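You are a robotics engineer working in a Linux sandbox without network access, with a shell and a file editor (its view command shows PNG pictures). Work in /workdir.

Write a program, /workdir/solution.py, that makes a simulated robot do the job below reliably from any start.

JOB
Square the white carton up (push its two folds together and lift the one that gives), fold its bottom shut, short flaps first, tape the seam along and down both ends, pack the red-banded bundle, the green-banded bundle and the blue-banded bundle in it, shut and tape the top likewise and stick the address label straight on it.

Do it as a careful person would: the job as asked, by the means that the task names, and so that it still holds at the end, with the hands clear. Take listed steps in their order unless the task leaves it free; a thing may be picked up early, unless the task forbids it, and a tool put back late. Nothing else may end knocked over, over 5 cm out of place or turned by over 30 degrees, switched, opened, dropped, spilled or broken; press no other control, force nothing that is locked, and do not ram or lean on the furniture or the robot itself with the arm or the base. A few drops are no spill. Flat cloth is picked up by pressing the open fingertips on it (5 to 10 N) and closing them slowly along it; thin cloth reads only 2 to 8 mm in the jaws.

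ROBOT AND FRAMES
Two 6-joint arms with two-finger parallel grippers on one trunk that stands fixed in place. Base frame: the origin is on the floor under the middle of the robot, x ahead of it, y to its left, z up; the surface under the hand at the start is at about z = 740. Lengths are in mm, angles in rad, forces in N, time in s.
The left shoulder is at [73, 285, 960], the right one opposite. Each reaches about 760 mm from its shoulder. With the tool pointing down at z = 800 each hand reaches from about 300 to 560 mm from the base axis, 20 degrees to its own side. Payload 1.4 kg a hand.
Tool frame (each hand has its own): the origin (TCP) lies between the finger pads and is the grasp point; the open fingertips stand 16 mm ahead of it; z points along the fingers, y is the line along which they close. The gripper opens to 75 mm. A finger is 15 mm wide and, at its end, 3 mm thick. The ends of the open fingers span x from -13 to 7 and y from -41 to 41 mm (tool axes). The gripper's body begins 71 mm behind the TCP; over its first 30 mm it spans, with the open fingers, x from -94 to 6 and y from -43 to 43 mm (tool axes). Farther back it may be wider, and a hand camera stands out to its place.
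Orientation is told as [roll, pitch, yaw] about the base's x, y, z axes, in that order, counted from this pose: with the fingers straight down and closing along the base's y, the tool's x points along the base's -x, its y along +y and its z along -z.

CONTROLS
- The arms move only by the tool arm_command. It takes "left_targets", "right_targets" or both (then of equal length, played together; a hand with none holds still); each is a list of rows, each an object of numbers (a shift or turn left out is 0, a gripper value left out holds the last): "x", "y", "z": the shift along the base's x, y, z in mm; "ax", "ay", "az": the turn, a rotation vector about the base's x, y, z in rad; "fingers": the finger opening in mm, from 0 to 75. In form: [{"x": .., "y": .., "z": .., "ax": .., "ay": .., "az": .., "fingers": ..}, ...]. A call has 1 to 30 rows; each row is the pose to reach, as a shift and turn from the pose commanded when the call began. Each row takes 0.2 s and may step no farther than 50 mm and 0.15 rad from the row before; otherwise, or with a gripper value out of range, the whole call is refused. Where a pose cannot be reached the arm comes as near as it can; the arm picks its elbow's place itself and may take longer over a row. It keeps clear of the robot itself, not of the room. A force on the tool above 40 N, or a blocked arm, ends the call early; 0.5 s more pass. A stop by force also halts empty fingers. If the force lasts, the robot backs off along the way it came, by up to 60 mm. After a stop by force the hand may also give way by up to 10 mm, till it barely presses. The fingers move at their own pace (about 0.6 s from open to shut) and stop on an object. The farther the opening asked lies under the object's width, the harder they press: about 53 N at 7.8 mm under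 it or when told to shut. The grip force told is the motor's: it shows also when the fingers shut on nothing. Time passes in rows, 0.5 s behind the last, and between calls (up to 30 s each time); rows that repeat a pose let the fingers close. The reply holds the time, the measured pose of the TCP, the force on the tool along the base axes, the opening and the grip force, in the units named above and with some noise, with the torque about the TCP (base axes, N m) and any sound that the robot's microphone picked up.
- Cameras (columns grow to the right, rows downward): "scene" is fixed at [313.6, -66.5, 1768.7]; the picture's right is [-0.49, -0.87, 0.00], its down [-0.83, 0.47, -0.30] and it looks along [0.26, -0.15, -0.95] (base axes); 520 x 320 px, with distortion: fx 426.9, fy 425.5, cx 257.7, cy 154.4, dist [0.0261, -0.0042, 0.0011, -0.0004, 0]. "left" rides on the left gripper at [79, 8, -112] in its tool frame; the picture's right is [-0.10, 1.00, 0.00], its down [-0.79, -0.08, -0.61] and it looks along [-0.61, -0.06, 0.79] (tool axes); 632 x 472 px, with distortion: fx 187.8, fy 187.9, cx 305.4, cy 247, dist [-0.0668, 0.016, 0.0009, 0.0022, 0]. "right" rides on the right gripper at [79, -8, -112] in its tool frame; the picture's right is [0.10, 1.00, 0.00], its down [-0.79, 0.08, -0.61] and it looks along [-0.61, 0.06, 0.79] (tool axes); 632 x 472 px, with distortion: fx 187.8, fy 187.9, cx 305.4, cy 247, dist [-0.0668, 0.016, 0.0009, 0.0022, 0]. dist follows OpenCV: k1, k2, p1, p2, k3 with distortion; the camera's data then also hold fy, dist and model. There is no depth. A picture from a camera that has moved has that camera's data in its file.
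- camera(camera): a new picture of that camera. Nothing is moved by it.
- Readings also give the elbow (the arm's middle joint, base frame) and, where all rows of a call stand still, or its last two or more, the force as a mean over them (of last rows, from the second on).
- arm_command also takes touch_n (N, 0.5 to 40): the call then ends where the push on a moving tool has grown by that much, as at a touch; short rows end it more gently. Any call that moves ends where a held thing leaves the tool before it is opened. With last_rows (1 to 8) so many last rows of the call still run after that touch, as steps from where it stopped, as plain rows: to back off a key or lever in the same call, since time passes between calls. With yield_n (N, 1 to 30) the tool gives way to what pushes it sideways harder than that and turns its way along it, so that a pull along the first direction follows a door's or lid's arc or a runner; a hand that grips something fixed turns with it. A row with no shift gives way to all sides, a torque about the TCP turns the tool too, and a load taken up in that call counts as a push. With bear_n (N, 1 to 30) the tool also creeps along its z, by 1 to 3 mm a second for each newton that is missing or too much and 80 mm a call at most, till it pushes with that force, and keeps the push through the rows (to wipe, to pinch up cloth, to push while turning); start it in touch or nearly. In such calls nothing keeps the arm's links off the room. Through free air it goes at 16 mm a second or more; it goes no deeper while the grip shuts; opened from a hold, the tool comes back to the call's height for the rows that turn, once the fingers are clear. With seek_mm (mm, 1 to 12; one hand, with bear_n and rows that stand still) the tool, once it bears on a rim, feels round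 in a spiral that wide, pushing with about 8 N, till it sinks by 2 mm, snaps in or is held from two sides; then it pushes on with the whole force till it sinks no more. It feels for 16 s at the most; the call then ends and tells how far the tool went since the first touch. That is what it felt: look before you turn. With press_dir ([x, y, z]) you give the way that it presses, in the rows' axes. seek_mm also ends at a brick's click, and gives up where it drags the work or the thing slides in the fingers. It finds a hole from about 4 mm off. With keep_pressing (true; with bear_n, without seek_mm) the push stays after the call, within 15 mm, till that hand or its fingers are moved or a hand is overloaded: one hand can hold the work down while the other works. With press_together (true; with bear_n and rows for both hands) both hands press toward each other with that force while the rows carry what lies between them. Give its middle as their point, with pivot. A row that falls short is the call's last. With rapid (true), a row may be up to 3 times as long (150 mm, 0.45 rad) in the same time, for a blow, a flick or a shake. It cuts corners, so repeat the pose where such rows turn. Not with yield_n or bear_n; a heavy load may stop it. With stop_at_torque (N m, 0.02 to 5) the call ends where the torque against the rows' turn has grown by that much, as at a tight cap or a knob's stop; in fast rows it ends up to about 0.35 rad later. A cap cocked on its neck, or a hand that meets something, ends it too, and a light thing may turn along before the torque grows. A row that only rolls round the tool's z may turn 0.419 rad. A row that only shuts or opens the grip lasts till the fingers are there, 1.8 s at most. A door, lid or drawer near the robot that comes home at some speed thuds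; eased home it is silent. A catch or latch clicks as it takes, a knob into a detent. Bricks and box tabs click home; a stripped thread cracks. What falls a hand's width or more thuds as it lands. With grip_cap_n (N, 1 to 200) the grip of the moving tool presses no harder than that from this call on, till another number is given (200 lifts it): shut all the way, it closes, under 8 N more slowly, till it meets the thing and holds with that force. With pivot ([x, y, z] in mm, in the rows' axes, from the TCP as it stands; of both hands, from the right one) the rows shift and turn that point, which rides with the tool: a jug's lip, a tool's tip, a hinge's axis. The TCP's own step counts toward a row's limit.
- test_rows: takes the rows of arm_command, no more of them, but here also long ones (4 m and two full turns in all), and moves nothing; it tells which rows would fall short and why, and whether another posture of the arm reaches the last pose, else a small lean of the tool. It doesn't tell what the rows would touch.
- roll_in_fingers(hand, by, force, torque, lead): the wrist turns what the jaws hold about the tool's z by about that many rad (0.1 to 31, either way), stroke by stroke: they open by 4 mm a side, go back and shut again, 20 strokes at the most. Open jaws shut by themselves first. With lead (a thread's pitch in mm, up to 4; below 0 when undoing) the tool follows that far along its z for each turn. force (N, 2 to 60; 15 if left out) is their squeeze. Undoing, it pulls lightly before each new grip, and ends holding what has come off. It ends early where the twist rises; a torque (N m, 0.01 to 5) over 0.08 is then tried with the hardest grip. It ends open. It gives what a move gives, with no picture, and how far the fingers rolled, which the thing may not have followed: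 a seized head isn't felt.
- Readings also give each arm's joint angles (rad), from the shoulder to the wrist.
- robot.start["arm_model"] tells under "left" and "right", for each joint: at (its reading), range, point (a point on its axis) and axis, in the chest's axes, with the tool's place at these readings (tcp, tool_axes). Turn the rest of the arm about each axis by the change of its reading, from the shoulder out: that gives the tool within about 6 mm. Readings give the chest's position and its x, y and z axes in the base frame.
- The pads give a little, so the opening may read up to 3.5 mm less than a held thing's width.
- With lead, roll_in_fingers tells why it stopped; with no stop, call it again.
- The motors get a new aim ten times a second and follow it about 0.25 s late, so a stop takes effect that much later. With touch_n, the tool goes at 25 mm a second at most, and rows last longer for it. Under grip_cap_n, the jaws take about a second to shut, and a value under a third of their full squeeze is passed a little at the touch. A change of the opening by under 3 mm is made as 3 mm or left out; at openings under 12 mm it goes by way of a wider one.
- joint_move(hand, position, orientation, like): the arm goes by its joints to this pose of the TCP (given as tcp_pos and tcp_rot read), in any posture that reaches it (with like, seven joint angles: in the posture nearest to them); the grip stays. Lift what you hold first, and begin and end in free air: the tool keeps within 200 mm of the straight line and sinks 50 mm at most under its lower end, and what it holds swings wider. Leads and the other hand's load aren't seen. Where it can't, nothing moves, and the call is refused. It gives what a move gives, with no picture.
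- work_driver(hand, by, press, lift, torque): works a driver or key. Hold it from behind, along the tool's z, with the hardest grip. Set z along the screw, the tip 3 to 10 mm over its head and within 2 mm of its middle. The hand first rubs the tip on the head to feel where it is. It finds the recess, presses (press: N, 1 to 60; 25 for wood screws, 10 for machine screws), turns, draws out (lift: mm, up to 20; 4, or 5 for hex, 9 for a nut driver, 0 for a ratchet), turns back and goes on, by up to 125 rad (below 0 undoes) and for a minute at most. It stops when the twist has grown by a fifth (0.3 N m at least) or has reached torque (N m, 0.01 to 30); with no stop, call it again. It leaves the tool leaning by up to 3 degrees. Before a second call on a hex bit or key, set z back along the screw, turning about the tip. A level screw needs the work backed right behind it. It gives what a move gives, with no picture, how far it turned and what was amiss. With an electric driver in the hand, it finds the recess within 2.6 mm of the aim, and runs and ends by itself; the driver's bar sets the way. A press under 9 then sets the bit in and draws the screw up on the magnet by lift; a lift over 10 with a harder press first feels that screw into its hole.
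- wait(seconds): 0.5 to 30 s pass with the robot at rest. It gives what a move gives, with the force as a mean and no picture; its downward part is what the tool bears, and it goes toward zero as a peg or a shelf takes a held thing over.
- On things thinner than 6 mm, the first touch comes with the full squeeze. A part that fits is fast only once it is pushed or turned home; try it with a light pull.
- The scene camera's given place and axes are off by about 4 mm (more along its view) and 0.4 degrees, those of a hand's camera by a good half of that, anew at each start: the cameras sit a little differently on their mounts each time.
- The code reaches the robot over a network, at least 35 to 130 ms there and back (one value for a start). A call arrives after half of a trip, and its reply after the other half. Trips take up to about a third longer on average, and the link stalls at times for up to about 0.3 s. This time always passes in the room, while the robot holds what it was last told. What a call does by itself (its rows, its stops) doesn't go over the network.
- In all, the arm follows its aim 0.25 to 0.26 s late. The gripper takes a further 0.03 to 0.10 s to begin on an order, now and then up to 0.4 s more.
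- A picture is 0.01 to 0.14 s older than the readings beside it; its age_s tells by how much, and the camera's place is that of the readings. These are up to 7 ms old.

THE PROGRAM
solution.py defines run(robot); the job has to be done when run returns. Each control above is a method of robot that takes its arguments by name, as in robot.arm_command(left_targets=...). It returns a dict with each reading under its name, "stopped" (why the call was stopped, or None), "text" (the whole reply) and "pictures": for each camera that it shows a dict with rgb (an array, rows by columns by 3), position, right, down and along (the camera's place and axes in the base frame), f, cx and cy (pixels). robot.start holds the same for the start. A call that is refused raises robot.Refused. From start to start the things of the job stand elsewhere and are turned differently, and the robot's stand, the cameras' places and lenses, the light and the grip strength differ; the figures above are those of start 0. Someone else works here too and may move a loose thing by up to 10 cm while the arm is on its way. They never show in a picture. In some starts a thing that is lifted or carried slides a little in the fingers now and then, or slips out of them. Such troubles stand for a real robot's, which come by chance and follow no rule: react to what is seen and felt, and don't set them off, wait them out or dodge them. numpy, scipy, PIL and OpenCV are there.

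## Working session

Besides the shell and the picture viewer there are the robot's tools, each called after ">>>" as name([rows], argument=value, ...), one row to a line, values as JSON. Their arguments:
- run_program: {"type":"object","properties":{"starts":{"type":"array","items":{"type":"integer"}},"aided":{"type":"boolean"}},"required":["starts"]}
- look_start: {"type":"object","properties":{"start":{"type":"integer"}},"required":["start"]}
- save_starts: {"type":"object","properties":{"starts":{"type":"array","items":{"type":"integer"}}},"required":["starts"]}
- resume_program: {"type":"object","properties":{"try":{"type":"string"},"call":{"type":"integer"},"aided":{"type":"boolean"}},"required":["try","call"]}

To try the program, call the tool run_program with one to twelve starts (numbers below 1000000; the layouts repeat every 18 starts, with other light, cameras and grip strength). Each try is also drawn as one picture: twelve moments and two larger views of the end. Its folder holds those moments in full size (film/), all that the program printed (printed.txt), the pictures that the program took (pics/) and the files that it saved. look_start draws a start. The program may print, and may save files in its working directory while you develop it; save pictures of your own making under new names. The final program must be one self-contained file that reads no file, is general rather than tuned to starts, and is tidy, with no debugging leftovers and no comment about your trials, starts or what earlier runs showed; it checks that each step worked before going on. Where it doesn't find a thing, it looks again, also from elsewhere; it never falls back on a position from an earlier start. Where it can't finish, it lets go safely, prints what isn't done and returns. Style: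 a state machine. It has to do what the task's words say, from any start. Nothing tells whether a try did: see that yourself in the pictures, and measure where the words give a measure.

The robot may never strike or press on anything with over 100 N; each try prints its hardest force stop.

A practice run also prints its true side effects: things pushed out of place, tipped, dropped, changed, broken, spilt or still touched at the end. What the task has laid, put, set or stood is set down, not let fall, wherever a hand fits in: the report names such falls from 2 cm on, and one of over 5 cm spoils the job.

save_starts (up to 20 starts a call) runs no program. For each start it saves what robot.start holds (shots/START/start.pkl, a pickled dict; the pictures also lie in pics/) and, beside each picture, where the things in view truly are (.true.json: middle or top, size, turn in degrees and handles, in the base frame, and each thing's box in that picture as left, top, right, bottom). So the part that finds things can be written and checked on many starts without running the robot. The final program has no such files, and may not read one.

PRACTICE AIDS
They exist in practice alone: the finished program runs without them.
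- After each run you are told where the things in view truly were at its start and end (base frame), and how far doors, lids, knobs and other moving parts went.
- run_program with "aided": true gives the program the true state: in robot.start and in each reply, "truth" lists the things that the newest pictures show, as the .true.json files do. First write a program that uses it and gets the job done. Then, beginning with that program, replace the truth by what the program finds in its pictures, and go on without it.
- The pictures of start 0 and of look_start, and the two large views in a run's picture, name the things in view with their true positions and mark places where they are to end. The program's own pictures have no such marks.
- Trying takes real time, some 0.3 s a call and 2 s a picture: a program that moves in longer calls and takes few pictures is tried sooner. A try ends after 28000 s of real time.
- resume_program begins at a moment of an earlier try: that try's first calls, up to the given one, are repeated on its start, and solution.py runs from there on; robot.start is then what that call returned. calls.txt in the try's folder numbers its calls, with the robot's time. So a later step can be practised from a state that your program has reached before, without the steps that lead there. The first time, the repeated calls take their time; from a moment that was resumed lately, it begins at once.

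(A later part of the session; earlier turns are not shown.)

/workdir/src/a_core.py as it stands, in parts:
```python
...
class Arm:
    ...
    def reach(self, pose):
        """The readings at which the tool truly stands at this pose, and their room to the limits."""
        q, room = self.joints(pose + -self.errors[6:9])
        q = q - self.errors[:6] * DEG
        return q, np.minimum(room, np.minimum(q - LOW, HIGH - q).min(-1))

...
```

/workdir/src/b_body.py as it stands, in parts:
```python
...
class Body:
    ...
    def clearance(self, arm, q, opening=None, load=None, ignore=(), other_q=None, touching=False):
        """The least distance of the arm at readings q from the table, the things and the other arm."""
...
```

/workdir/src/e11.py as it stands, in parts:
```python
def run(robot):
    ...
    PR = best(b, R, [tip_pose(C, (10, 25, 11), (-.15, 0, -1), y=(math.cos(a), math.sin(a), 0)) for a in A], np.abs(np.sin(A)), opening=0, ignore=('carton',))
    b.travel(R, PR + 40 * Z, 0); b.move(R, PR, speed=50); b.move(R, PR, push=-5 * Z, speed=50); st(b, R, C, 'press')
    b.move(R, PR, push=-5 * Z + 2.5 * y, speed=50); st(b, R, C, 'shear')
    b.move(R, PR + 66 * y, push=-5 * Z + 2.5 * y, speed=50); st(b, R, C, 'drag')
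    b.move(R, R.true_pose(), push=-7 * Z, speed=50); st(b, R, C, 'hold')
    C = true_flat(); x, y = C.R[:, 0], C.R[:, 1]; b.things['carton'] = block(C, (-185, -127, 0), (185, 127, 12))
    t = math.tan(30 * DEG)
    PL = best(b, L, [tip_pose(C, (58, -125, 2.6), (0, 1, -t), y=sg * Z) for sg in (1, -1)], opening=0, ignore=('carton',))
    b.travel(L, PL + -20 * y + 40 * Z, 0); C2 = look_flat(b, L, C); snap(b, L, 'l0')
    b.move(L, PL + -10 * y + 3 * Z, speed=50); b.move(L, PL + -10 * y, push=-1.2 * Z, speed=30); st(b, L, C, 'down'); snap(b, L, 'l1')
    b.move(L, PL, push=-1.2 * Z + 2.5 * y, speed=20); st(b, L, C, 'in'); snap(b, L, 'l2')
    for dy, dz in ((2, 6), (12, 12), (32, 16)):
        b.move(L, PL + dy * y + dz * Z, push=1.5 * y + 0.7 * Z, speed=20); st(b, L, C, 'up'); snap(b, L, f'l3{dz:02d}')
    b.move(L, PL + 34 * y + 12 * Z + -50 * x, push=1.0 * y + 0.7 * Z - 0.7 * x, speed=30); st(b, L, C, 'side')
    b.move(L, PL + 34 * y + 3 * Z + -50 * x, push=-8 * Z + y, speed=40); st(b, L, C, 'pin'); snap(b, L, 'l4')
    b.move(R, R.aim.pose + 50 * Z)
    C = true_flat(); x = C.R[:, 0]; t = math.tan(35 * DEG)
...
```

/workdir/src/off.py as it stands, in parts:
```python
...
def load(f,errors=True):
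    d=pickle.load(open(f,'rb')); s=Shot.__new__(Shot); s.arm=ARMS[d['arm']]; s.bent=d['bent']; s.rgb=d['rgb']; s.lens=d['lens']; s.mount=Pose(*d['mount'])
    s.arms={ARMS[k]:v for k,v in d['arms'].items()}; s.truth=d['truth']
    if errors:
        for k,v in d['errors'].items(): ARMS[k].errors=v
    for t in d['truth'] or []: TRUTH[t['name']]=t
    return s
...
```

```bash
cd /workdir; cat src/dbg.py; cat src/c_see.py; cat mk.sh dry.py p2.sh show.py src/off.py
```

```text
import pickle, time
np.set_printoptions(precision=1, suppress=True, linewidth=200)
TRUTH = {}
_note = Body.note
def note(self, reply):
    self.reply = reply
    self.calls = getattr(self, 'calls', -1) + 1
    with open('log.pkl', 'ab') as f: pickle.dump({k: v for k, v in reply.items() if k not in ('pictures', 'arm_model')}, f)
    for t in reply.get('truth') or []: TRUTH[t['name']] = t
    if reply.get('stopped'): print('STOP', self.calls, reply['stopped'][:150])
    if reply.get('sound') or 'sound' in reply.get('text', ''): print('SOUND', self.calls, [l for l in reply['text'].split('\n') if 'sound' in l])
    return _note(self, reply)
Body.note = note
def snap(b, arm, name=None):
    if arm == 'scene':
        pic = b.note(b.robot.camera(camera='scene'))['pictures']['scene']
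        cv2.imwrite(name + '.png', pic['rgb'][..., ::-1]); return
    s = Shot(b, arm, b.note(b.robot.camera(camera=arm.name))['pictures'][arm.name])
    if name:
        cv2.imwrite(name + '.png', s.rgb[..., ::-1]); keep(s, name, b)
    return s
def keep(s, name, b):
    pickle.dump(dict(arm=s.arm.name, bent=s.bent, rgb=s.rgb, lens=s.lens, mount=(s.mount.p, s.mount.R), arms={a.name: v for a, v in s.arms.items()},
                     errors={a.name: a.errors for a in b.arms}, truth=b.reply.get('truth')), open(name + '.pkl', 'wb'))
def tr(b, keys=('carton',)):
    out = []
    for t in b.reply.get('truth') or []:
        n = t['name']
        if not any(k in n for k in keys) or 'leaflet' in n: continue
        s = ''.join(w[0] for w in n.replace('white carton', '').split()).upper() or 'C'
        if 'flap' in n: s = n.split()[2][0].upper() + n.split()[3][0]
        if 'now' in t: out.append(f"{s}={t['now']:.0f}" + (f"@{[int(x) for x in t['pivot']]}".replace(' ', '') if 'wall' in n else ''))
        elif 'inside' not in n: out.append(f"{s}:{[int(x) for x in t.get('centre', t.get('top'))]} yaw {t.get('yaw')} tilt {t.get('tilt')}")
    return ' '.join(sorted(out))
def st(b, arm, F=None, tag='', keys=('carton',), point=TIP):
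    F = F or Pose(); p = arm.true_pose()
    print(f"[{b.calls}]{tag} {arm.name[0]} {F.local(p.at(point))} off{(p.at(point) - arm.aim.pose.at(point)) @ F.R} F{-arm.force @ F.R} o{arm.opening:.0f}", tr(b, keys))
def true_flat():
    lw, bw = TRUTH['white carton left wall'], TRUTH['white carton back wall']
    x = unit((np.array(bw['pivot']) - lw['pivot']) * [1, 1, 0]); c = np.array(bw['pivot']) - 185.3 * x
    return flat_pose(c[0], c[1], math.atan2(x[1], x[0]))
def true_things(b):
    for n, t in TRUTH.items():
        if 'size' in t and 'centre' in t and 'carton inside' not in n:
            size = list(t['size']); c = np.array(t['centre'])
            if 'label' in n: size = [130, 170, 150]; c[2] = 740
            b.things[n] = Block(Pose(c, about(Z, t['yaw'] * DEG)), size)
def tip_pose(F, tip, z, x=None, y=None):
    R = F.R @ axes(np.array(z, float), x=None if x is None else np.array(x, float), y=None if y is None else np.array(y, float))
    return Pose(F.at(tip) - R @ TIP, R)
def start1(b):
    b.right.errors = np.array([0.88, -0.78, 0.09, -0.8, 0.99, 2.87, -1.74, 1.15, -0.88, -2.78, 0.1, -2.47, -0.21, -0.18, -0.07])
    b.left.errors = np.array([-0.31, -1.2, 1.45, 0.33, 0.23, -4.14, 1.8, -1.2, -1.83, -1.26, 0.16, 1.21, 0.04, -0.01, 0.1])
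    for a in b.arms: b.rebase(a)
    T = flat_pose(627, 207, math.atan2(-0.702, -0.712))
    b.things['wall'] = block(T, (-200, -2000, -800), (0, 2000, 2000))
    true_things(b)
    return T
def look_flat(b, arm, C):
    s = snap(b, arm); m = sight_line(s, flat_outline(), C)
    if m is None: print('no sight'); return C
    x = solve(lambda x: ((s.project(C.nudged([x[0], x[1], 0, 0, 0, x[2]]).at(m[0])) - m[1]) * m[2]).sum(-1), np.zeros(3), [20, 20, 5], 0.5, 6)[0]
    print('seen', x); return C.nudged([x[0], x[1], 0, 0, 0, x[2]])
def best(b, arm, poses, cost=0, **kw):
    P = Pose([p.p for p in poses], [p.R for p in poses]); r = b.rate(arm, P, touching=True, **kw); i = int((r - cost).argmax())
    print('best', arm.name, i, 'of', len(poses), 'rate %.2f' % r[i]); return poses[i]


# ---------------------------------------------------------------- seeing

class Shot:
    """A picture from a hand's camera, with the state of both arms when it was taken."""

    def __init__(self, body, arm, picture):
        self.arm, self.bent, self.rgb = arm, arm.bent(), picture['rgb']
        self.lens = (picture['f'], picture['fy'], picture['cx'], picture['cy'], *picture['dist'][:4])
        given = Pose(picture['position'], axes(picture['along'], x=np.array(picture['right'])))
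        self.mount = arm.read.inverse() @ given
        self.arms = {one: (one.q.copy(), one.opening, one.load) for one in body.arms}

    def camera(self, errors=None):
        errors = self.arm.errors if errors is None else errors
        return (self.arm.true_pose(self.bent, errors) @ self.mount).nudged(errors[9:])

    def project(self, points, camera=None):
        """Pixels of points; those behind or beside the camera come out far outside the picture."""
        fx, fy, cx, cy, k1, k2, p1, p2 = self.lens
        local = (camera or self.camera()).local(points)
        depth = np.maximum(local[..., 2], 0.2 * norm(local) + 1e-6)
        u, v = local[..., 0] / depth, local[..., 1] / depth
        r2 = u * u + v * v
        gain = 1 + k1 * r2 + k2 * r2 * r2 + 1e4 * (depth > local[..., 2])
        return np.stack([fx * (u * gain + 2 * p1 * u * v + p2 * (r2 + 2 * u * u)) + cx,
                         fy * (v * gain + p1 * (r2 + 2 * v * v) + 2 * p2 * u * v) + cy], -1)

    def inside(self, pixels, border=4):
        size = np.array(self.rgb.shape[1::-1])
        return ((pixels > border) & (pixels < size - 1 - border)).all(-1)

    def sees(self, points, blocks=(), slack=0.0):
        """Which points lie in the picture with neither the robot nor one of the blocks in front."""
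        camera = self.camera()
        seen = self.inside(self.project(points, camera))
        rays = points[seen] - camera.p
        length = norm(rays)
        rays = rays / length[:, None]
        free = np.ones(len(rays), bool)
        for arm, (q, opening, load) in self.arms.items():
            centres, radii = arm.balls(q, opening, load)
            centres = centres - camera.p
            keep = norm(centres) > radii + 30
            centres, radii = centres[keep], radii[keep] + (5 if arm is self.arm else 7 + slack)
            along = rays @ centres.T
            across = (centres ** 2).sum(-1) - along ** 2
            free &= ~((across < radii ** 2) & (along > 0) & (along < length[:, None] + radii)).any(-1)
        for thing in (SHELF, *blocks):
            origin, way = thing.pose.local(camera.p), rays @ thing.pose.R + 1e-9
            a, b = (-thing.half - origin) / way, (thing.half - origin) / way
            enter, leave = np.minimum(a, b).max(-1), np.maximum(a, b).min(-1)
            free &= ~((enter < leave) & (leave > 0) & (enter < length - 4))
        seen[seen] = free
        return seen


def sample(image, pixels):
    return map_coordinates(image, [pixels[..., 1], pixels[..., 0]], order=1, mode='nearest')


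def blurred(image, sigma):
    return cv2.GaussianBlur(image.astype(np.float32), (0, 0), sigma)


class Outline:
    """Points on the edges of bright faces, each with the way along its edge and the way out of its face."""

    def __init__(self, edges, spacing=5.0, trim=5.0):
        points, along, out, index = [], [], [], []
        for k, (a, b, outward) in enumerate(edges):
            a, b = np.array(a, float), np.array(b, float)
            length = norm(b - a)
            for t in np.linspace(trim, length - trim, max(2, int(length / spacing))):
                points.append(a + (b - a) * t / length)
                along.append((b - a) / length)
                out.append(outward)
                index.append(k)
        self.points, self.along, self.out, self.index = map(np.array, (points, along, out, index))

    def pixels(self, shot, pose, camera):
        """Where the points show, and the outward normals of their edges in the picture."""
        at, ahead, beside = (shot.project(pose.at(self.points + d), camera) for d in (0, self.along, self.out))
        normal = unit((ahead - at)[:, ::-1] * [1, -1] + 1e-9)
        return at, normal * np.sign(((beside - at) * normal).sum(-1))[:, None]


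def find_edges(image, at, normal, radius, least):
    """The steepest fall of the image along each normal, within a radius: places, and which were found."""
    steps = np.arange(-radius, radius + 0.01, 0.25)
    line = at[:, None] + steps[:, None] * normal[:, None]
    fall = sample(image, line - 0.75 * normal[:, None]) - sample(image, line + 0.75 * normal[:, None])
    peak, top = fall.argmax(1), fall.max(1)
    weight = np.clip(fall - 0.7 * top[:, None], 0, None) * (np.abs(steps - steps[peak][:, None]) < 2)
    offset = (weight * steps).sum(1) / (weight.sum(1) + 1e-9)
    return at + offset[:, None] * normal, (top > least) & (peak > 0) & (peak < len(steps) - 1)


def whiteness(shot):
    return shot.rgb.min(-1)


def sight_line(shot, outline, pose):
    """Lays an outline on a picture whose camera may be some degrees off; gives the edge points found."""
    camera, coarse, fine = shot.camera(), blurred(whiteness(shot), 2.0), blurred(whiteness(shot), 0.6)
    seen = shot.sees(pose.at(outline.points), slack=15)

    def contrast(change):
        at, normal = outline.pixels(shot, pose, camera.nudged(change))
        fall = np.clip(sample(coarse, at - 3 * normal) - sample(coarse, at + 3 * normal), -20, 60)
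        return fall[seen & shot.inside(at)].sum()

    tilts = np.arange(-7.2, 7.3, 1.2)
    change = np.array(max(((0, 0, 0, a, b, c) for a in tilts for b in tilts for c in (-5, -2.5, 0, 2.5, 5)),
                          key=contrast))
    for radius in (8, 5, 3, 2):
        at, normal = outline.pixels(shot, pose, camera.nudged(change))
        found, good = find_edges(fine, at, normal, radius, 14)
        good &= seen & shot.inside(at)
        if good.sum() < 40:
            return None
        points, found, normal = pose.at(outline.points[good]), found[good], normal[good]

        def misfit(x):
            return ((shot.project(points, camera.nudged(x)) - found) * normal).sum(-1)

        change = solve(misfit, change, [15] * 3 + [3] * 3, max(0.4, radius / 6), 4)[0]
    if np.median(np.abs(misfit(change))) > 0.5 or good.sum() < 0.5 * seen.sum():
        return None
    return outline.points[good], found, normal


def calibrate(sightings, pose):
    """Finds the errors of the arms, and the pose of the flat carton, from its outline in many pictures."""
    arms = list({shot.arm: None for shot, _ in sightings})

    def placed(x):
        return pose.nudged([x[0], x[1], 0, 0, 0, x[2]])

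    def misfit(x):
        parts = []
        for shot, (points, found, normal) in sightings:
            first = 3 + 15 * arms.index(shot.arm)
            camera = shot.camera(x[first:first + 15])
            parts.append(((shot.project(placed(x).at(points[::2]), camera) - found[::2]) * normal[::2]).sum(-1))
        return np.concatenate(parts)

    spread = [1.5] * 6 + [6, 4, 2] + [2.5] * 3 + [0.2] * 3
    x = np.zeros(3 + 15 * len(arms))
    x = solve(misfit, x, np.array([40, 40, 8] + spread * len(arms)) / 1.5, 0.4, 9)[0]
    for k, arm in enumerate(arms):
        arm.errors = x[3 + 15 * k:18 + 15 * k]
    return placed(x), np.median(np.abs(misfit(x)))


def flat_outline():
    """The upper faces of the flat carton's flaps; x runs from its left fold to the right, y to its top."""
    def height(x):
        return 6.3 + 5.2 * min(x + 185, 150) / 150

    edges = []
    for side in (1, -1):
        for x0, x1, end in ((-183, -38, 123.5), (-32.4, 183, 127.2)):
            edges += [((x0, side * end, height(x0)), (x1, side * end, height(x1)), side * Y),
                      ((x0, side * 51, height(x0)), (x0, side * end, height(x0)), -X),
                      ((x1, side * 51, height(x1)), (x1, side * end, height(x1)), X)]
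    return Outline(edges)
#!/bin/bash
cd /workdir/src; cat [a-d]_*.py dbg.py "$@" > ../solution.py; python3 -m py_compile ../solution.py
"""dry.py RUN CALL | shots/N : runs solution.py on an ideal kinematic robot, to catch slips in the code"""
import sys,glob,pickle,os,runpy,numpy as np
from scipy.spatial.transform import Rotation as Rot
def log(d):
    out=[]; f=open(d+'/log.pkl','rb')
    while True:
        try: out.append(pickle.load(f))
        except EOFError: return out
U=np.diag([-1.,1,-1])
class Mock:
    class Refused(Exception): pass
    def __init__(s,start):
        s.start=start; s.r=dict(start); s.r['stopped']=None; s.r['text']=''; s.pics=pickle.load(open('/workdir/shots/1/start.pkl','rb'))
        s.P={h:(np.array(start[h+'_tcp_pos'],float),Rot.from_euler('xyz',start[h+'_tcp_rot']).as_matrix()@U) for h in('left','right')}
    def arm_command(s,left_targets=None,right_targets=None,**kw):
        for h,T in(('left',left_targets),('right',right_targets)):
            if not T: continue
            assert len(T)<=30; p0,R0=s.P[h]; pl,Rl=p0,R0
            for t in T:
                p=p0+[t.get(k,0) for k in 'xyz']; R=Rot.from_rotvec([t.get(k,0) for k in('ax','ay','az')]).as_matrix()@R0
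                assert np.linalg.norm(p-pl)<=50 and Rot.from_matrix(R@Rl.T).magnitude()<=.15,('step',np.linalg.norm(p-pl),Rot.from_matrix(R@Rl.T).magnitude()); pl,Rl=p,R
                if 'fingers' in t: s.r[h+'_opening']=t['fingers']
            s.P[h]=(p,R); s.r[h+'_tcp_pos']=list(p); s.r[h+'_tcp_rot']=list(Rot.from_matrix(R@U).as_euler('xyz'))
        return dict(s.r)
    def wait(s,seconds): return dict(s.r)
    def test_rows(s,**k): return dict(text='')
    def camera(s,camera):
        pic=dict(s.pics['pictures'][camera])
        if camera!='scene':
            p0=np.array(s.pics[camera+'_tcp_pos']); R0=Rot.from_euler('xyz',s.pics[camera+'_tcp_rot']).as_matrix()@U; p,R=s.P[camera]
            pic['position']=p+R@R0.T@(pic['position']-p0)
            for k in('right','down','along'): pic[k]=R@R0.T@pic[k]
        return {**s.r,'pictures':{camera:pic}}
if __name__=='__main__':
    a=sys.argv[1]
    if a.startswith('shots'):
        import json
        st=pickle.load(open(a+'/start.pkl','rb')); st['truth']=[t for f in glob.glob(a+'/pics/*.true.json') for t in json.load(open(f))['things']]
    else:
        d=sorted(glob.glob(f'/workdir/runs/{a}*'))[-1]; L=log(d); n=int(sys.argv[2]); st={}; T={}
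        for l in L[:n+1]:
            st.update(l); T.update({t['name']:t for t in l.get('truth') or []})
        st['truth']=list(T.values())
    os.makedirs('/tmp/dry',exist_ok=True); os.chdir('/tmp/dry'); os.system('rm -f /tmp/dry/*')
    runpy.run_path('/workdir/solution.py')['run'](Mock(st))
#!/bin/bash
d=$(ls -d /workdir/runs/* | tail -1); sed 's/ C:\[[^]]*\] yaw [-0-9.]* tilt 0//; s/ [A-Z][bt]=-\?0\b//g; s/ RW=[^ ]*//; s/\[ */[/g; s/  */ /g' $d/printed.txt | cut -c1-${1:-200}
import sys,glob,os; sys.path.insert(0,'/workdir/dev')
from vw import *
# usage: show.py run|- names... [-c x0,y0,x1,y1] [-s scale] [-n cols]
a=sys.argv[1:]; opt={'-c':None,'-s':'1','-n':'2','-o':'a'}
for k in opt:
    if k in a: i=a.index(k); opt[k]=a[i+1]; del a[i:i+2]
d=sorted(glob.glob('/workdir/runs/*'))[-1] if a[0]=='-' else sorted(glob.glob(f'/workdir/runs/{a[0]}*'))[-1]
ims=[]
for n in a[1:]:
  fs=sorted(glob.glob(f'{d}/{n}.png')) or sorted(glob.glob(f'{d}/pics/{n}*.png'))
  for f in fs:
    im=cv2.imread(f)[...,::-1]
    hand=im.shape[:2]==(472,632)
    if opt['-c']: x0,y0,x1,y1=map(int,opt['-c'].split(',')); im=im[y0:y1,x0:x1]
    if hand: im=im[::-1,::-1]
    s=float(opt['-s']); im=cv2.resize(im,None,fx=s,fy=s,interpolation=cv2.INTER_CUBIC if s>1 else cv2.INTER_AREA).copy()
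    cv2.putText(im,os.path.basename(f)[:-4],(3,14),0,0.5,(255,255,0),1)
    ims.append(im)
save(f'/workdir/v/{opt["-o"]}.png',tile(ims,int(opt['-n'])))
# offline helpers
import glob,os,sys
exec(''.join(open(f).read() for f in sorted(glob.glob('/workdir/src/[a-d]_*.py')))+open('/workdir/src/dbg.py').read())
ARMS={'left':Arm('left'),'right':Arm('right')}
def load(f,errors=True):
    d=pickle.load(open(f,'rb')); s=Shot.__new__(Shot); s.arm=ARMS[d['arm']]; s.bent=d['bent']; s.rgb=d['rgb']; s.lens=d['lens']; s.mount=Pose(*d['mount'])
    s.arms={ARMS[k]:v for k,v in d['arms'].items()}; s.truth=d['truth']
    if errors:
        for k,v in d['errors'].items(): ARMS[k].errors=v
    for t in d['truth'] or []: TRUTH[t['name']]=t
    return s
def save(n,im): cv2.imwrite(n,np.ascontiguousarray(im[...,::-1]))
def tile(ims,c):
    h=max(i.shape[0] for i in ims); w=max(i.shape[1] for i in ims)
    W=np.zeros((h*((len(ims)+c-1)//c),w*c,3),np.uint8)
    for k,i in enumerate(ims): W[k//c*h:k//c*h+i.shape[0],k%c*w:k%c*w+i.shape[1]]=i if i.ndim==3 else i[...,None]
    return W
def last(): return sorted(glob.glob('/workdir/runs/*'))[-1]
```

View /workdir/start0/pics/000_scene.png

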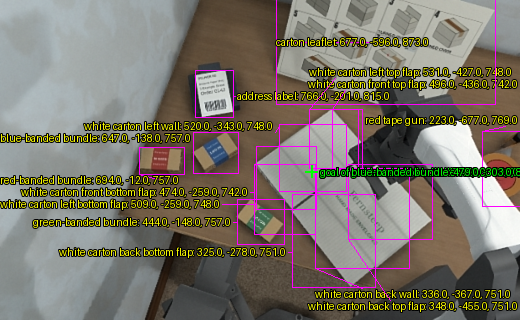

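```bash
cd /workdir; cat >> src/dbg.py <<'EOF'
def why(b, arm, pose, **kw):
    q, room = arm.reach(pose); out = {'room': round(float(room), 2)}
    names = list(b.things) + ['arm']
    for n in names:
        c = float(b.clearance(arm, q, ignore=tuple(m for m in names if m != n), touching=True, **kw))
        base = float(b.clearance(arm, q, ignore=tuple(names), touching=True, **kw))
        if c < base - 1e-6 and c < 20: out[n] = round(c)
    out['base'] = round(base); print('why', arm.name, out, np.round(q, 2))
EOF
sed -i 's/^    b.travel(L, PL + -20 \* y + 40 \* Z, 0)/    why(b, L, PL, opening=0)\n&/' src/e11.py; ./mk.sh e11.py; python3 dry.py 013 0 2>&1 | cut -c1-200 | head -30; cat runs/013_start1/calls.txt | tail -3
```

```text
best right 10 of 21 rate 1.00
[5]press r [22.4 23.4 -3.3] off[ 12.4  -1.6 -14.3] F[0. 0. 0.] o0 BW=178@[307,-266,749] Bb=0 Bt=0 Fb=0 Ft=0 LW=2@[444,-94,749] Lb=0 Lt=0 RW=2@[400,-148,743] Rb=-0
[6]shear r [17.2 42.  -1.4] off[  7.2  17.  -12.4] F[0. 0. 0.] o0 BW=178@[307,-266,749] Bb=0 Bt=0 Fb=0 Ft=0 LW=2@[444,-94,749] Lb=0 Lt=0 RW=2@[400,-148,743] Rb=-0
[7]drag r [ 17.5 108.3  -3.1] off[  7.5  17.3 -14.1] F[0. 0. 0.] o0 BW=178@[307,-266,749] Bb=0 Bt=0 Fb=0 Ft=0 LW=2@[444,-94,749] Lb=0 Lt=0 RW=2@[400,-148,743] Rb=-0
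[8]hold r [ 34.1 101.4 -25.6] off[ 16.7  -6.9 -22.5] F[0. 0. 0.] o0 BW=178@[307,-266,749] Bb=0 Bt=0 Fb=0 Ft=0 LW=2@[444,-94,749] Lb=0 Lt=0 RW=2@[400,-148,743] Rb=-0
best left 1 of 2 rate -1.15
why left {'room': 0.19, 'shelf': -23, 'base': 12} [ 1.1  0.9  2.5 -1.2  1.9  1.9]
no sight
[13]down l [  55.5 -141.4   -7.6] off[ -2.5  -6.4 -10.2] F[0. 0. 0.] o0 BW=178@[307,-266,749] Bb=0 Bt=0 Fb=0 Ft=0 LW=2@[444,-94,749] Lb=0 Lt=0 RW=2@[400,-148,743] Rb=-0
[15]in l [  54.3 -120.6    4.6] off[-3.7  4.4  2. ] F[0. 0. 0.] o0 BW=178@[307,-266,749] Bb=0 Bt=0 Fb=0 Ft=0 LW=2@[444,-94,749] Lb=0 Lt=0 RW=2@[400,-148,743] Rb=-0
[17]up l [  58.4 -113.2   22.5] off[ 0.4  9.8 13.9] F[0. 0. 0.] o0 BW=178@[307,-266,749] Bb=0 Bt=0 Fb=0 Ft=0 LW=2@[444,-94,749] Lb=0 Lt=0 RW=2@[400,-148,743] Rb=-0
[19]up l [  58.3 -103.2   28.8] off[ 0.3  9.8 14.2] F[0. 0. 0.] o0 BW=178@[307,-266,749] Bb=0 Bt=0 Fb=0 Ft=0 LW=2@[444,-94,749] Lb=0 Lt=0 RW=2@[400,-148,743] Rb=-0
[21]up l [ 58.1 -83.1  33.3] off[ 0.1  9.9 14.7] F[0. 0. 0.] o0 BW=178@[307,-266,749] Bb=0 Bt=0 Fb=0 Ft=0 LW=2@[444,-94,749] Lb=0 Lt=0 RW=2@[400,-148,743] Rb=-0
[23]side l [  3.2 -82.4  25.6] off[-4.8  8.6 11. ] F[0. 0. 0.] o0 BW=178@[307,-266,749] Bb=0 Bt=0 Fb=0 Ft=0 LW=2@[444,-94,749] Lb=0 Lt=0 RW=2@[400,-148,743] Rb=-0
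[24]pin l [  -5.4 -139.1  -58.6] off[-13.4 -48.1 -64.2] F[0. 0. 0.] o0 BW=178@[307,-266,749] Bb=0 Bt=0 Fb=0 Ft=0 LW=2@[444,-94,749] Lb=0 Lt=0 RW=2@[400,-148,743] Rb=-0
best right 3 of 4 rate 0.71
[29] r [193.  -25.1  -1.3] off[ 0.  -0.1  0. ] F[0. 0. 0.] o0 BW=178@[307,-266,749] Bb=0 Bt=0 Fb=0 Ft=0 LW=2@[444,-94,749] Lb=0 Lt=0 RW=2@[400,-148,743] Rb=-0
[30] r [177.  -21.1   5.5] off[-9.   3.9  5.8] F[0. 0. 0.] o0 BW=178@[307,-266,749] Bb=0 Bt=0 Fb=0 Ft=0 LW=2@[444,-94,749] Lb=0 Lt=0 RW=2@[400,-148,743] Rb=-0
[32]4 r [174.8 -22.   19.8] off[-10.8   3.    8.5] F[0. 0. 0.] o0 BW=178@[307,-266,749] Bb=0 Bt=0 Fb=0 Ft=0 LW=2@[444,-94,749] Lb=0 Lt=0 RW=2@[400,-148,743] Rb=-0
[33]8 r [174.3 -22.1  28.7] off[-10.2   2.9   8. ] F[0. 0. 0.] o0 BW=178@[307,-266,749] Bb=0 Bt=0 Fb=0 Ft=0 LW=2@[444,-94,749] Lb=0 Lt=0 RW=2@[400,-148,743] Rb=-0
[34]15 r [171.7 -22.2  44.1] off[-9.2  2.8  7.1] F[0. 0. 0.] o0 BW=178@[307,-266,749] Bb=0 Bt=0 Fb=0 Ft=0 LW=2@[444,-94,749] Lb=0 Lt=0 RW=2@[400,-148,743] Rb=-0
[37]25 r [164.  -22.4  65.3] off[-7.9  2.6  6.1] F[0. 0. 0.] o0 BW=178@[307,-266,749] Bb=0 Bt=0 Fb=0 Ft=0 LW=2@[444,-94,749] Lb=0 Lt=0 RW=2@[400,-148,743] Rb=-0
[38]40 r [144.1 -22.8  93.9] off[-6.5  2.2  5.2] F[0. 0. 0.] o0 BW=178@[307,-266,749] Bb=0 Bt=0 Fb=0 Ft=0 LW=2@[444,-94,749] Lb=0 Lt=0 RW=2@[400,-148,743] Rb=-0
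[39]60 r [104.3 -23.2 128.1] off[-6.2  1.8  5.6] F[0. 0. 0.] o0 BW=178@[307,-266,749] Bb=0 Bt=0 Fb=0 Ft=0 LW=2@[444,-94,749] Lb=0 Lt=0 RW=2@[400,-148,743] Rb=-0
[42]75 r [ 67.6 -22.9 142.9] off[-6.5  2.1  5.4] F[0. 0. 0.] o0 BW=178@[307,-266,749] Bb=0 Bt=0 Fb=0 Ft=0 LW=2@[444,-94,749] Lb=0 Lt=0 RW=2@[400,-148,743] Rb=-0
[43]90 r [ 28.8 -23.  147.2] off[-6.2  2.   4.5] F[0. 0. 0.] o0 BW=178@[307,-266,749] Bb=0 Bt=0 Fb=0 Ft=0 LW=2@[444,-94,749] Lb=0 Lt=0 RW=2@[400,-148,743] Rb=-0
[46]back r [ 60.  -25.  142.7] off[ 0. -0. -0.] F[0. 0. 0.] o0 BW=178@[307,-266,749] Bb=0 Bt=0 Fb=0 Ft=0 LW=2@[444,-94,749] Lb=0 Lt=0 RW=2@[400,-148,743] Rb=-0
[47]back r [ 85.  -25.  142.7] off[ 0. -0. -0.] F[0. 0. 0.] o0 BW=178@[307,-266,749] Bb=0 Bt=0 Fb=0 Ft=0 LW=2@[444,-94,749] Lb=0 Lt=0 RW=2@[400,-148,743] Rb=-0
[48]back r [110.  -25.  142.7] off[ 0. -0. -0.] F[0. 0. 0.] o0 BW=178@[307,-266,749] Bb=0 Bt=0 Fb=0 Ft=0 LW=2@[444,-94,749] Lb=0 Lt=0 RW=2@[400,-148,743] Rb=-0
[49]wait r [110.  -25.  142.7] off[ 0. -0. -0.] F[0. 0. 0.] o0 BW=178@[307,-266,749] Bb=0 Bt=0 Fb=0 Ft=0 LW=2@[444,-94,749] Lb=0 Lt=0 RW=2@[400,-148,743] Rb=-0
29 46.2 s arm_command
30 46.3 s camera
31 46.4 s test_rows
```

>>> resume_program(try="013_start1", call=30, aided=true)

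```text
start 1: the program ran to its end; ended at 112 s after 49 calls; force stops 0; side effects: order carton back bottom is still touched; picture: runs/017_start1/film.png
truly, at the start (base frame, mm): red-banded bundle middle [689.0, 39.0, 757.0], turned 144.0 degrees; white carton inside top [359.0, -190.0, 818.0], turned -107.0 degrees; green-banded bundle middle [497.0, -15.0, 757.0], turned 33.0 degrees; blue-banded bundle middle [592.0, -75.0, 757.0], turned -135.0 degrees; address label middle [763.0, -82.0, 815.0], turned -155.0 degrees; white carton left bottom flap middle [331.0, -145.0, 748.0], turned to 0.0 degrees (shut 90.0, open 0.0); white carton front bottom flap middle [317.0, -177.0, 742.0], turned to 0.0 degrees (shut 90.0, open 0.0); white carton left wall middle [412.0, -169.0, 748.0], turned to 2.0 degrees (shut 90.0, open 0.0); white carton back bottom flap middle [274.0, -321.0, 751.0], turned to 0.0 degrees (shut 90.0, open 0.0); white carton back wall middle [359.0, -346.0, 751.0], turned to 178.0 degrees (shut 90.0, open 0.0); white carton left top flap middle [494.0, -193.0, 748.0], turned to 0.0 degrees (shut 90.0, open 0.0); white carton front top flap middle [487.0, -228.0, 742.0], turned to 0.0 degrees (shut 90.0, open 0.0); white carton back top flap middle [444.0, -372.0, 751.0], turned to 0.0 degrees (shut 90.0, open 0.0); red tape gun middle [199.0, -571.0, 769.0], turned -15.0 degrees; carton leaflet middle [647.0, -493.0, 873.0], turned -129.0 degrees
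truly, at the end (base frame, mm): red-banded bundle middle [705.0, 57.0, 757.0], turned 146.0 degrees; white carton inside top [472.0, -81.0, 818.0], turned -119.0 degrees; green-banded bundle middle [547.0, 78.0, 757.0], turned 51.0 degrees; blue-banded bundle middle [655.0, -5.0, 757.0], turned -119.0 degrees; address label middle [763.0, -82.0, 815.0], turned -155.0 degrees; white carton back bottom flap middle [360.0, -190.0, 750.0], turned to 0.5 degrees (shut 90.0, open 0.0); white carton front bottom flap middle [433.0, -59.0, 742.0], turned to 0.3 degrees (shut 90.0, open 0.0); white carton right bottom flap middle [346.0, -222.0, 744.0], turned to -0.1 degrees (shut 90.0, open 0.0); white carton left bottom flap middle [454.0, -30.0, 748.0], turned to 0.0 degrees (shut 90.0, open 0.0); white carton back wall middle [438.0, -233.0, 751.0], turned to 178.0 degrees (shut 90.0, open 0.0); white carton left wall middle [528.0, -72.0, 748.0], turned to 2.0 degrees (shut 90.0, open 0.0); white carton back top flap middle [515.0, -277.0, 751.0], turned to 0.2 degrees (shut 90.0, open 0.0); white carton front top flap middle [588.0, -146.0, 742.0], turned to 0.1 degrees (shut 90.0, open 0.0); white carton left top flap middle [602.0, -113.0, 748.0], turned to 0.1 degrees (shut 90.0, open 0.0); carton leaflet middle [647.0, -493.0, 873.0], turned -129.0 degrees; red tape gun middle [199.0, -571.0, 769.0], turned -15.0 degrees
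truly, parts that move: white carton left bottom flap turns from 90 (shut) to 0 (open) degrees: 0 at the start, 0 to 0.1 on the way, 0 at the end; white carton front bottom flap turns from 90 (shut) to 0 (open) degrees: 0 at the start, 0 to 0.4 on the way, 0.3 at the end; white carton left wall turns from 90 (shut) to 0 (open) degrees: 2 at the start, 2 to 2 on the way, 2 at the end; white carton back bottom flap turns from 90 (shut) to 0 (open) degrees: 0 at the start, 0 to 0.5 on the way, 0.5 at the end; white carton back wall turns from 90 (shut) to 0 (open) degrees: 178 at the start, 178 to 178 on the way, 178 at the end; white carton left top flap turns from 90 (shut) to 0 (open) degrees: 0 at the start, 0 to 0.1 on the way, 0.1 at the end; white carton front top flap turns from 90 (shut) to 0 (open) degrees: 0 at the start, 0 to 0.1 on the way, 0.1 at the end; white carton back top flap turns from 90 (shut) to 0 (open) degrees: 0 at the start, 0 to 0.2 on the way, 0.2 at the end
```

```bash
cd /workdir; ./p2.sh; ls runs/017_start1
```

```text
best right 10 of 21 rate 1.00
[5]press r [12.7 29.5 10.4] off[2.7 4.5 -0.6] F[-0.5 -0.3 -4.2] o0 BW=178@[307,-266,749] LW=2@[444,-94,749]
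[6]shear r [13.2 29.7 10.6] off[3.2 4.7 -0.4] F[-1.7 4.8 -4.5] o0 BW=178@[307,-266,749] LW=2@[444,-94,749]
[7]drag r [12.1 102. 9.9] off[2.1 11. -1.1] F[-3.5 7.4 -5.2] o0 BW=178@[383,-329,749] LW=2@[491,-137,749]
[8]hold r [11.5 102.2 10.7] off[-0.6 0.1 0.8] F[-1. 3.2 -7.5] o0 BW=178@[383,-329,749] LW=2@[491,-137,749]
best left 1 of 2 rate 0.40
why left {'room': 0.07, 'shelf': 8, 'base': 12} [1.1 1. 2.1 -0.9 2.1 2. ]
seen [-3.1 0.7 0.6]
[13]down l [53.7 -133. 20.7] off[-4.3 2. 18.1] F[0.3 0.5 -2. ] o0 BW=178@[383,-329,749] LW=2@[491,-137,749]
[15]in l [51.4 -111.2 31. ] off[-6.6 13.8 28.4] F[-0.7 -0.5 1.3] o0 BW=178@[383,-329,749] LW=2@[491,-137,749]
[17]up l [57.3 -106.2 45.7] off[-0.7 16.8 37.1] F[0.3 0.6 2.5] o0 BW=178@[383,-329,749] LW=2@[491,-138,749]
[19]up l [56.4 -95.9 51.9] off[-1.6 17.1 37.3] F[0. 2.2 2.7] o0 BW=178@[383,-329,749] LW=2@[491,-138,749]
[21]up l [57.9 -73.3 65. ] off[-0.1 19.7 46.4] F[0.9 0.3 -0.3] o0 BW=178@[383,-329,749] LW=2@[491,-138,749]
[23]side l [2.4 -74. 51.1] off[-5.6 17. 36.5] F[-0.9 0.2 2.7] o0 BW=178@[383,-329,749] LW=2@[491,-138,749]
[24]pin l [-0.4 -91.6 19.2] off[-8.4 -0.6 13.6] F[-0.6 -2. -5.4] o0 BW=178@[384,-329,749] LW=2@[491,-138,749]
best right 2 of 4 rate 1.00
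[29] r [196.4 -22. 0.1] off[3.4 3. 1.4] F[-0.5 0.2 0.2] o0 BW=178@[383,-329,749] LW=2@[491,-138,749]
[30] r [181.6 -21.6 3.9] off[-4.4 3.4 4.2] F[-1.2 -0.5 0.6] o0 BW=178@[383,-329,749] LW=2@[491,-138,749]
[32]4 r [178.8 -22.1 17.2] off[-6.8 2.9 6. ] F[-0.7 -3.2 1.9] o0 BW=178@[384,-329,749] LW=2@[491,-137,749]
[33]8 r [177.7 -23.5 25.2] off[-6.8 1.5 4.5] F[0.3 -0.1 0.9] o0 BW=178@[384,-329,749] LW=2@[491,-137,749]
[34]15 r [174.1 -22.3 41.9] off[-6.7 2.7 4.9] F[-0.1 -1.2 0.7] o0 BW=178@[384,-329,749] LW=2@[491,-137,749]
[37]25 r [165.3 -24.8 63.6] off[-6.6 0.2 4.3] F[0.3 0.1 1.7] o0 BW=178@[384,-329,749] LW=2@[491,-137,749]
[38]40 r [145.4 -22.4 91.3] off[-5.3 2.6 2.5] F[-1.2 1.1 1.3] o0 BW=178@[384,-329,749] LW=2@[491,-137,749]
[39]60 r [105.8 -21.3 127.2] off[-4.7 3.7 4.7] F[-0.3 -0.4 0.7] o0 BW=178@[384,-329,749] LW=2@[491,-137,749]
[42]75 r [70.2 -22.4 143.3] off[-3.9 2.6 5.8] F[-0.7 4.1 0.6] o0 BW=178@[384,-329,749] LW=2@[491,-137,749]
[43]90 r [33.5 -22.2 147.7] off[-1.5 2.8 5. ] F[-1.5 2.3 0.2] o0 BW=178@[384,-329,749] LW=2@[491,-137,749]
[46]back r [59.7 -21.7 142.6] off[-0.3 3.3 -0.1] F[0.6 -1.7 -0.2] o0 BW=178@[384,-329,749] LW=2@[491,-137,749]
[47]back r [86.7 -20.7 142.4] off[1.7 4.3 -0.3] F[1.4 -1.7 -0.1] o0 BW=178@[384,-329,749] LW=2@[491,-137,749]
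[48]back r [110.8 -19.4 142.3] off[0.8 5.6 -0.4] F[-0.1 -3.9 0.3] o0 BW=178@[384,-329,749] LW=2@[491,-137,749]
[49]wait r [111.2 -20. 142.5] off[1.2 5. -0.2] F[-0.5 -1. 0.9] o0 BW=178@[384,-329,749] LW=2@[491,-137,749]
 
calls.txt
film
film.png
l0.pkl
l0.png
l1.pkl
l1.png
l2.pkl
l2.png
l306.pkl
l306.png
l312.pkl
l312.png
l316.pkl
l316.png
l4.pkl
l4.png
l515.pkl
l515.png
l560.pkl
l560.png
l590.pkl
l590.png
log.pkl
pics
printed.txt
r0.pkl
r0.png
r15.pkl
r15.png
r60.pkl
r60.png
r90.pkl
r90.png
solution.py
```

View /workdir/runs/017_start1/film.png

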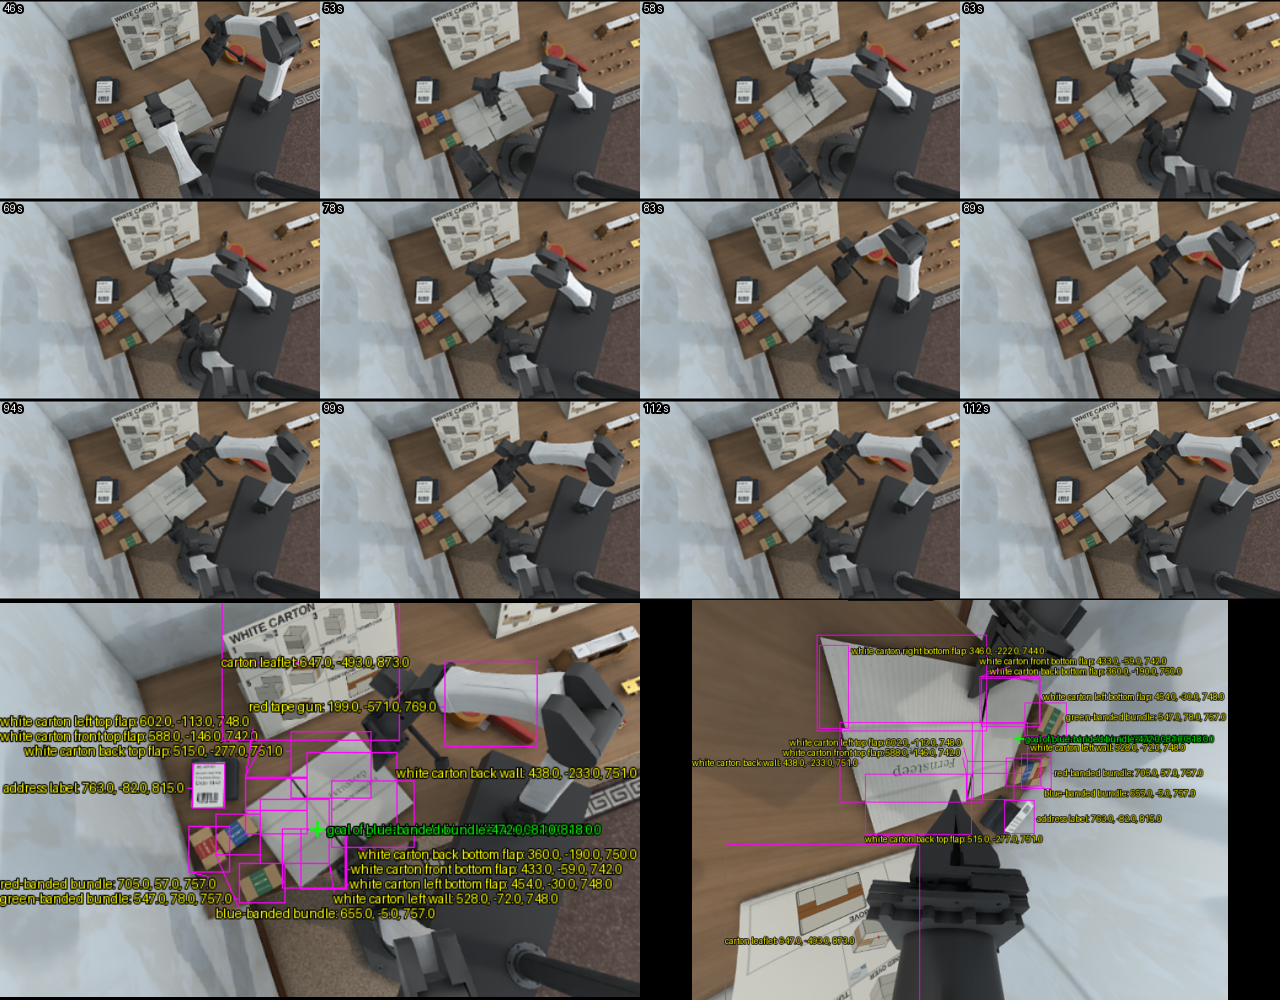

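```bash
cd /workdir; cat > lg.py <<'EOF'
import sys,glob,pickle
d=sorted(glob.glob('/workdir/runs/'+(sys.argv[1] if sys.argv[1]!='-' else '')+'*'))[-1]
f=open(d+'/log.pkl','rb'); L=[]
while True:
    try: L.append(pickle.load(f))
    except EOFError: break
for a in sys.argv[2:]:
    l=L[int(a)]; print(a, [k for k in l if not k.startswith(('left_','right_','chest'))]); print('\n'.join(x[:420] for x in l['text'].split('\n') if not x.startswith(('left_','right_','chest','t:'))))
EOF
python3 lg.py - 9 10 12 13 21 | cut -c1-600; python3 - <<'EOF'
import json,glob,numpy as np,pickle
for s in range(18):
    T={}
    for f in glob.glob(f'/workdir/shots/{s}/pics/*.true.json'):
        for t in json.load(open(f))['things']: T[t['name']]=t
    def uw(n):
        if n not in T: return '   -   '
        c=T[n].get('centre',T[n].get('top')); return '%4d,%4d'%((c[0]+c[1])*.7071,(c[0]-c[1])*.7071)
    print(s,'cart',uw('white carton inside'),'%4d'%(T.get('white carton inside',{}).get('yaw',0)),'leaf',uw('carton leaflet'),'%4d'%T.get('carton leaflet',{}).get('yaw',0),'lab',uw('address label'),'%4d'%T.get('address label',{}).get('yaw',0),'gun',uw('red tape gun'),'B',uw('red-banded bundle'),uw('green-banded bundle'),uw('blue-banded bundle'))
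EOF
```

```text
9 ['stopped', 'text', 't', 'left hand out of reach, approached as far as the arm can', "left joints allow a turn about the tool's z of", 'stops so far', 'truth']
left hand out of reach, approached as far as the arm can: row 15 (row 15: the arm would meet the robot's body; short by 4.0 mm and 0.035 rad)
left joints allow a turn about the tool's z of: [0.0, 0.0]
stops so far: 1
10 ['stopped', 'text', 'taken', 'truth']
taken
12 ['stopped', 'text', 't', 'left hand out of reach, approached as far as the arm can', "left joints allow a turn about the tool's z of", 'stops so far', 'truth']
left hand out of reach, approached as far as the arm can: row 4 (row 4: the arm would meet the robot's body; short by 7.0 mm and 0.0 rad)
left joints allow a turn about the tool's z of: [0.175, 0.0]
stops so far: 1
13 ['stopped', 'text', 't', 'left hand out of reach, approached as far as the arm can', "left joints allow a turn about the tool's z of", 'stops so far', 'truth']
left hand out of reach, approached as far as the arm can: row 1 (row 1: the arm would meet the robot's body; short by 5.0 mm and 0.017 rad)
left joints allow a turn about the tool's z of: [0.175, 0.0]
stops so far: 1
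21 ['stopped', 'text', 't', "left joints allow a turn about the tool's z of", 'stops so far', 'truth']
left joints allow a turn about the tool's z of: [4.014, 0.0]
stops so far: 1
0 cart  124, 552 -173 leaf   57, 900 -139 lab  399, 683 -109 gun -321, 636 B  482, 499  209, 418  359, 555
1 cart  119, 388 -107 leaf  108, 806 -129 lab  481, 597 -155 gun -263, 544 B  514, 459  340, 362  365, 471
2 cart   67, 455 -159 leaf    -       0 lab  448, 494 -127 gun -272, 555 B  422, 387  264, 507  224, 622
3 cart  -22, 390  -97 leaf   37, 806 -139 lab  325, 568 -129 gun    -    B  409, 340  219, 306  282, 451
4 cart   18, 485 -137 leaf    -       0 lab  342, 631 -125 gun -325, 503 B  381, 434  193, 417  216, 574
5 cart  193, 258 -144 leaf  204, 652 -119 lab  550, 410 -129 gun -240, 395 B  542, 253  411, 278  385, 412
6 cart   45, 350 -135 leaf  -29, 743 -135 lab  339, 494 -135 gun -366, 408 B  209, 506  275, 300  416, 301
7 cart  203, 346 -139 leaf    -       0 lab  410, 592 -126 gun -202, 523 B  510, 328  388, 322  459, 475
8 cart   26, 286 -128 leaf   15, 704 -126 lab  361, 572 -109 gun    -    B  393, 308  320, 433  231, 402
9 cart  143, 344 -135 leaf   70, 743 -135 lab  465, 573 -134 gun -286, 492 B  371, 328  505, 471  317, 528
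10 cart   44, 396 -122 leaf    -       0 lab  302, 609 -109 gun -298, 571 B  478, 504  284, 358  272, 496
11 cart  185, 295 -137 leaf    -       0 lab  431, 593 -141 gun    -    B  548, 416  391, 271  516, 294
12 cart   96, 357 -121 leaf    -       0 lab  395, 651 -140 gun -246, 519 B  444, 497  332, 404  187, 644
13 cart   67, 356 -134 leaf   16, 721 -136 lab  347, 596 -138 gun    -    B  374, 408  265, 359  222, 530
14 cart   45, 350 -135 leaf  -29, 743 -135 lab  339, 494 -135 gun -366, 408 B  454, 383  240, 280  260, 379
15 cart   45, 400 -135 leaf    -       0 lab  340, 545 -135 gun -365, 458 B  364, 314  239, 330  226, 519
16 cart   12, 403 -124 leaf    -       0 lab  390, 571 -164 gun    -    B  399, 420  219, 301  238, 444
17 cart   54, 437 -117 leaf    -       0 lab  422, 670 -120 gun    -    B  404, 544  342, 415  272, 620
```

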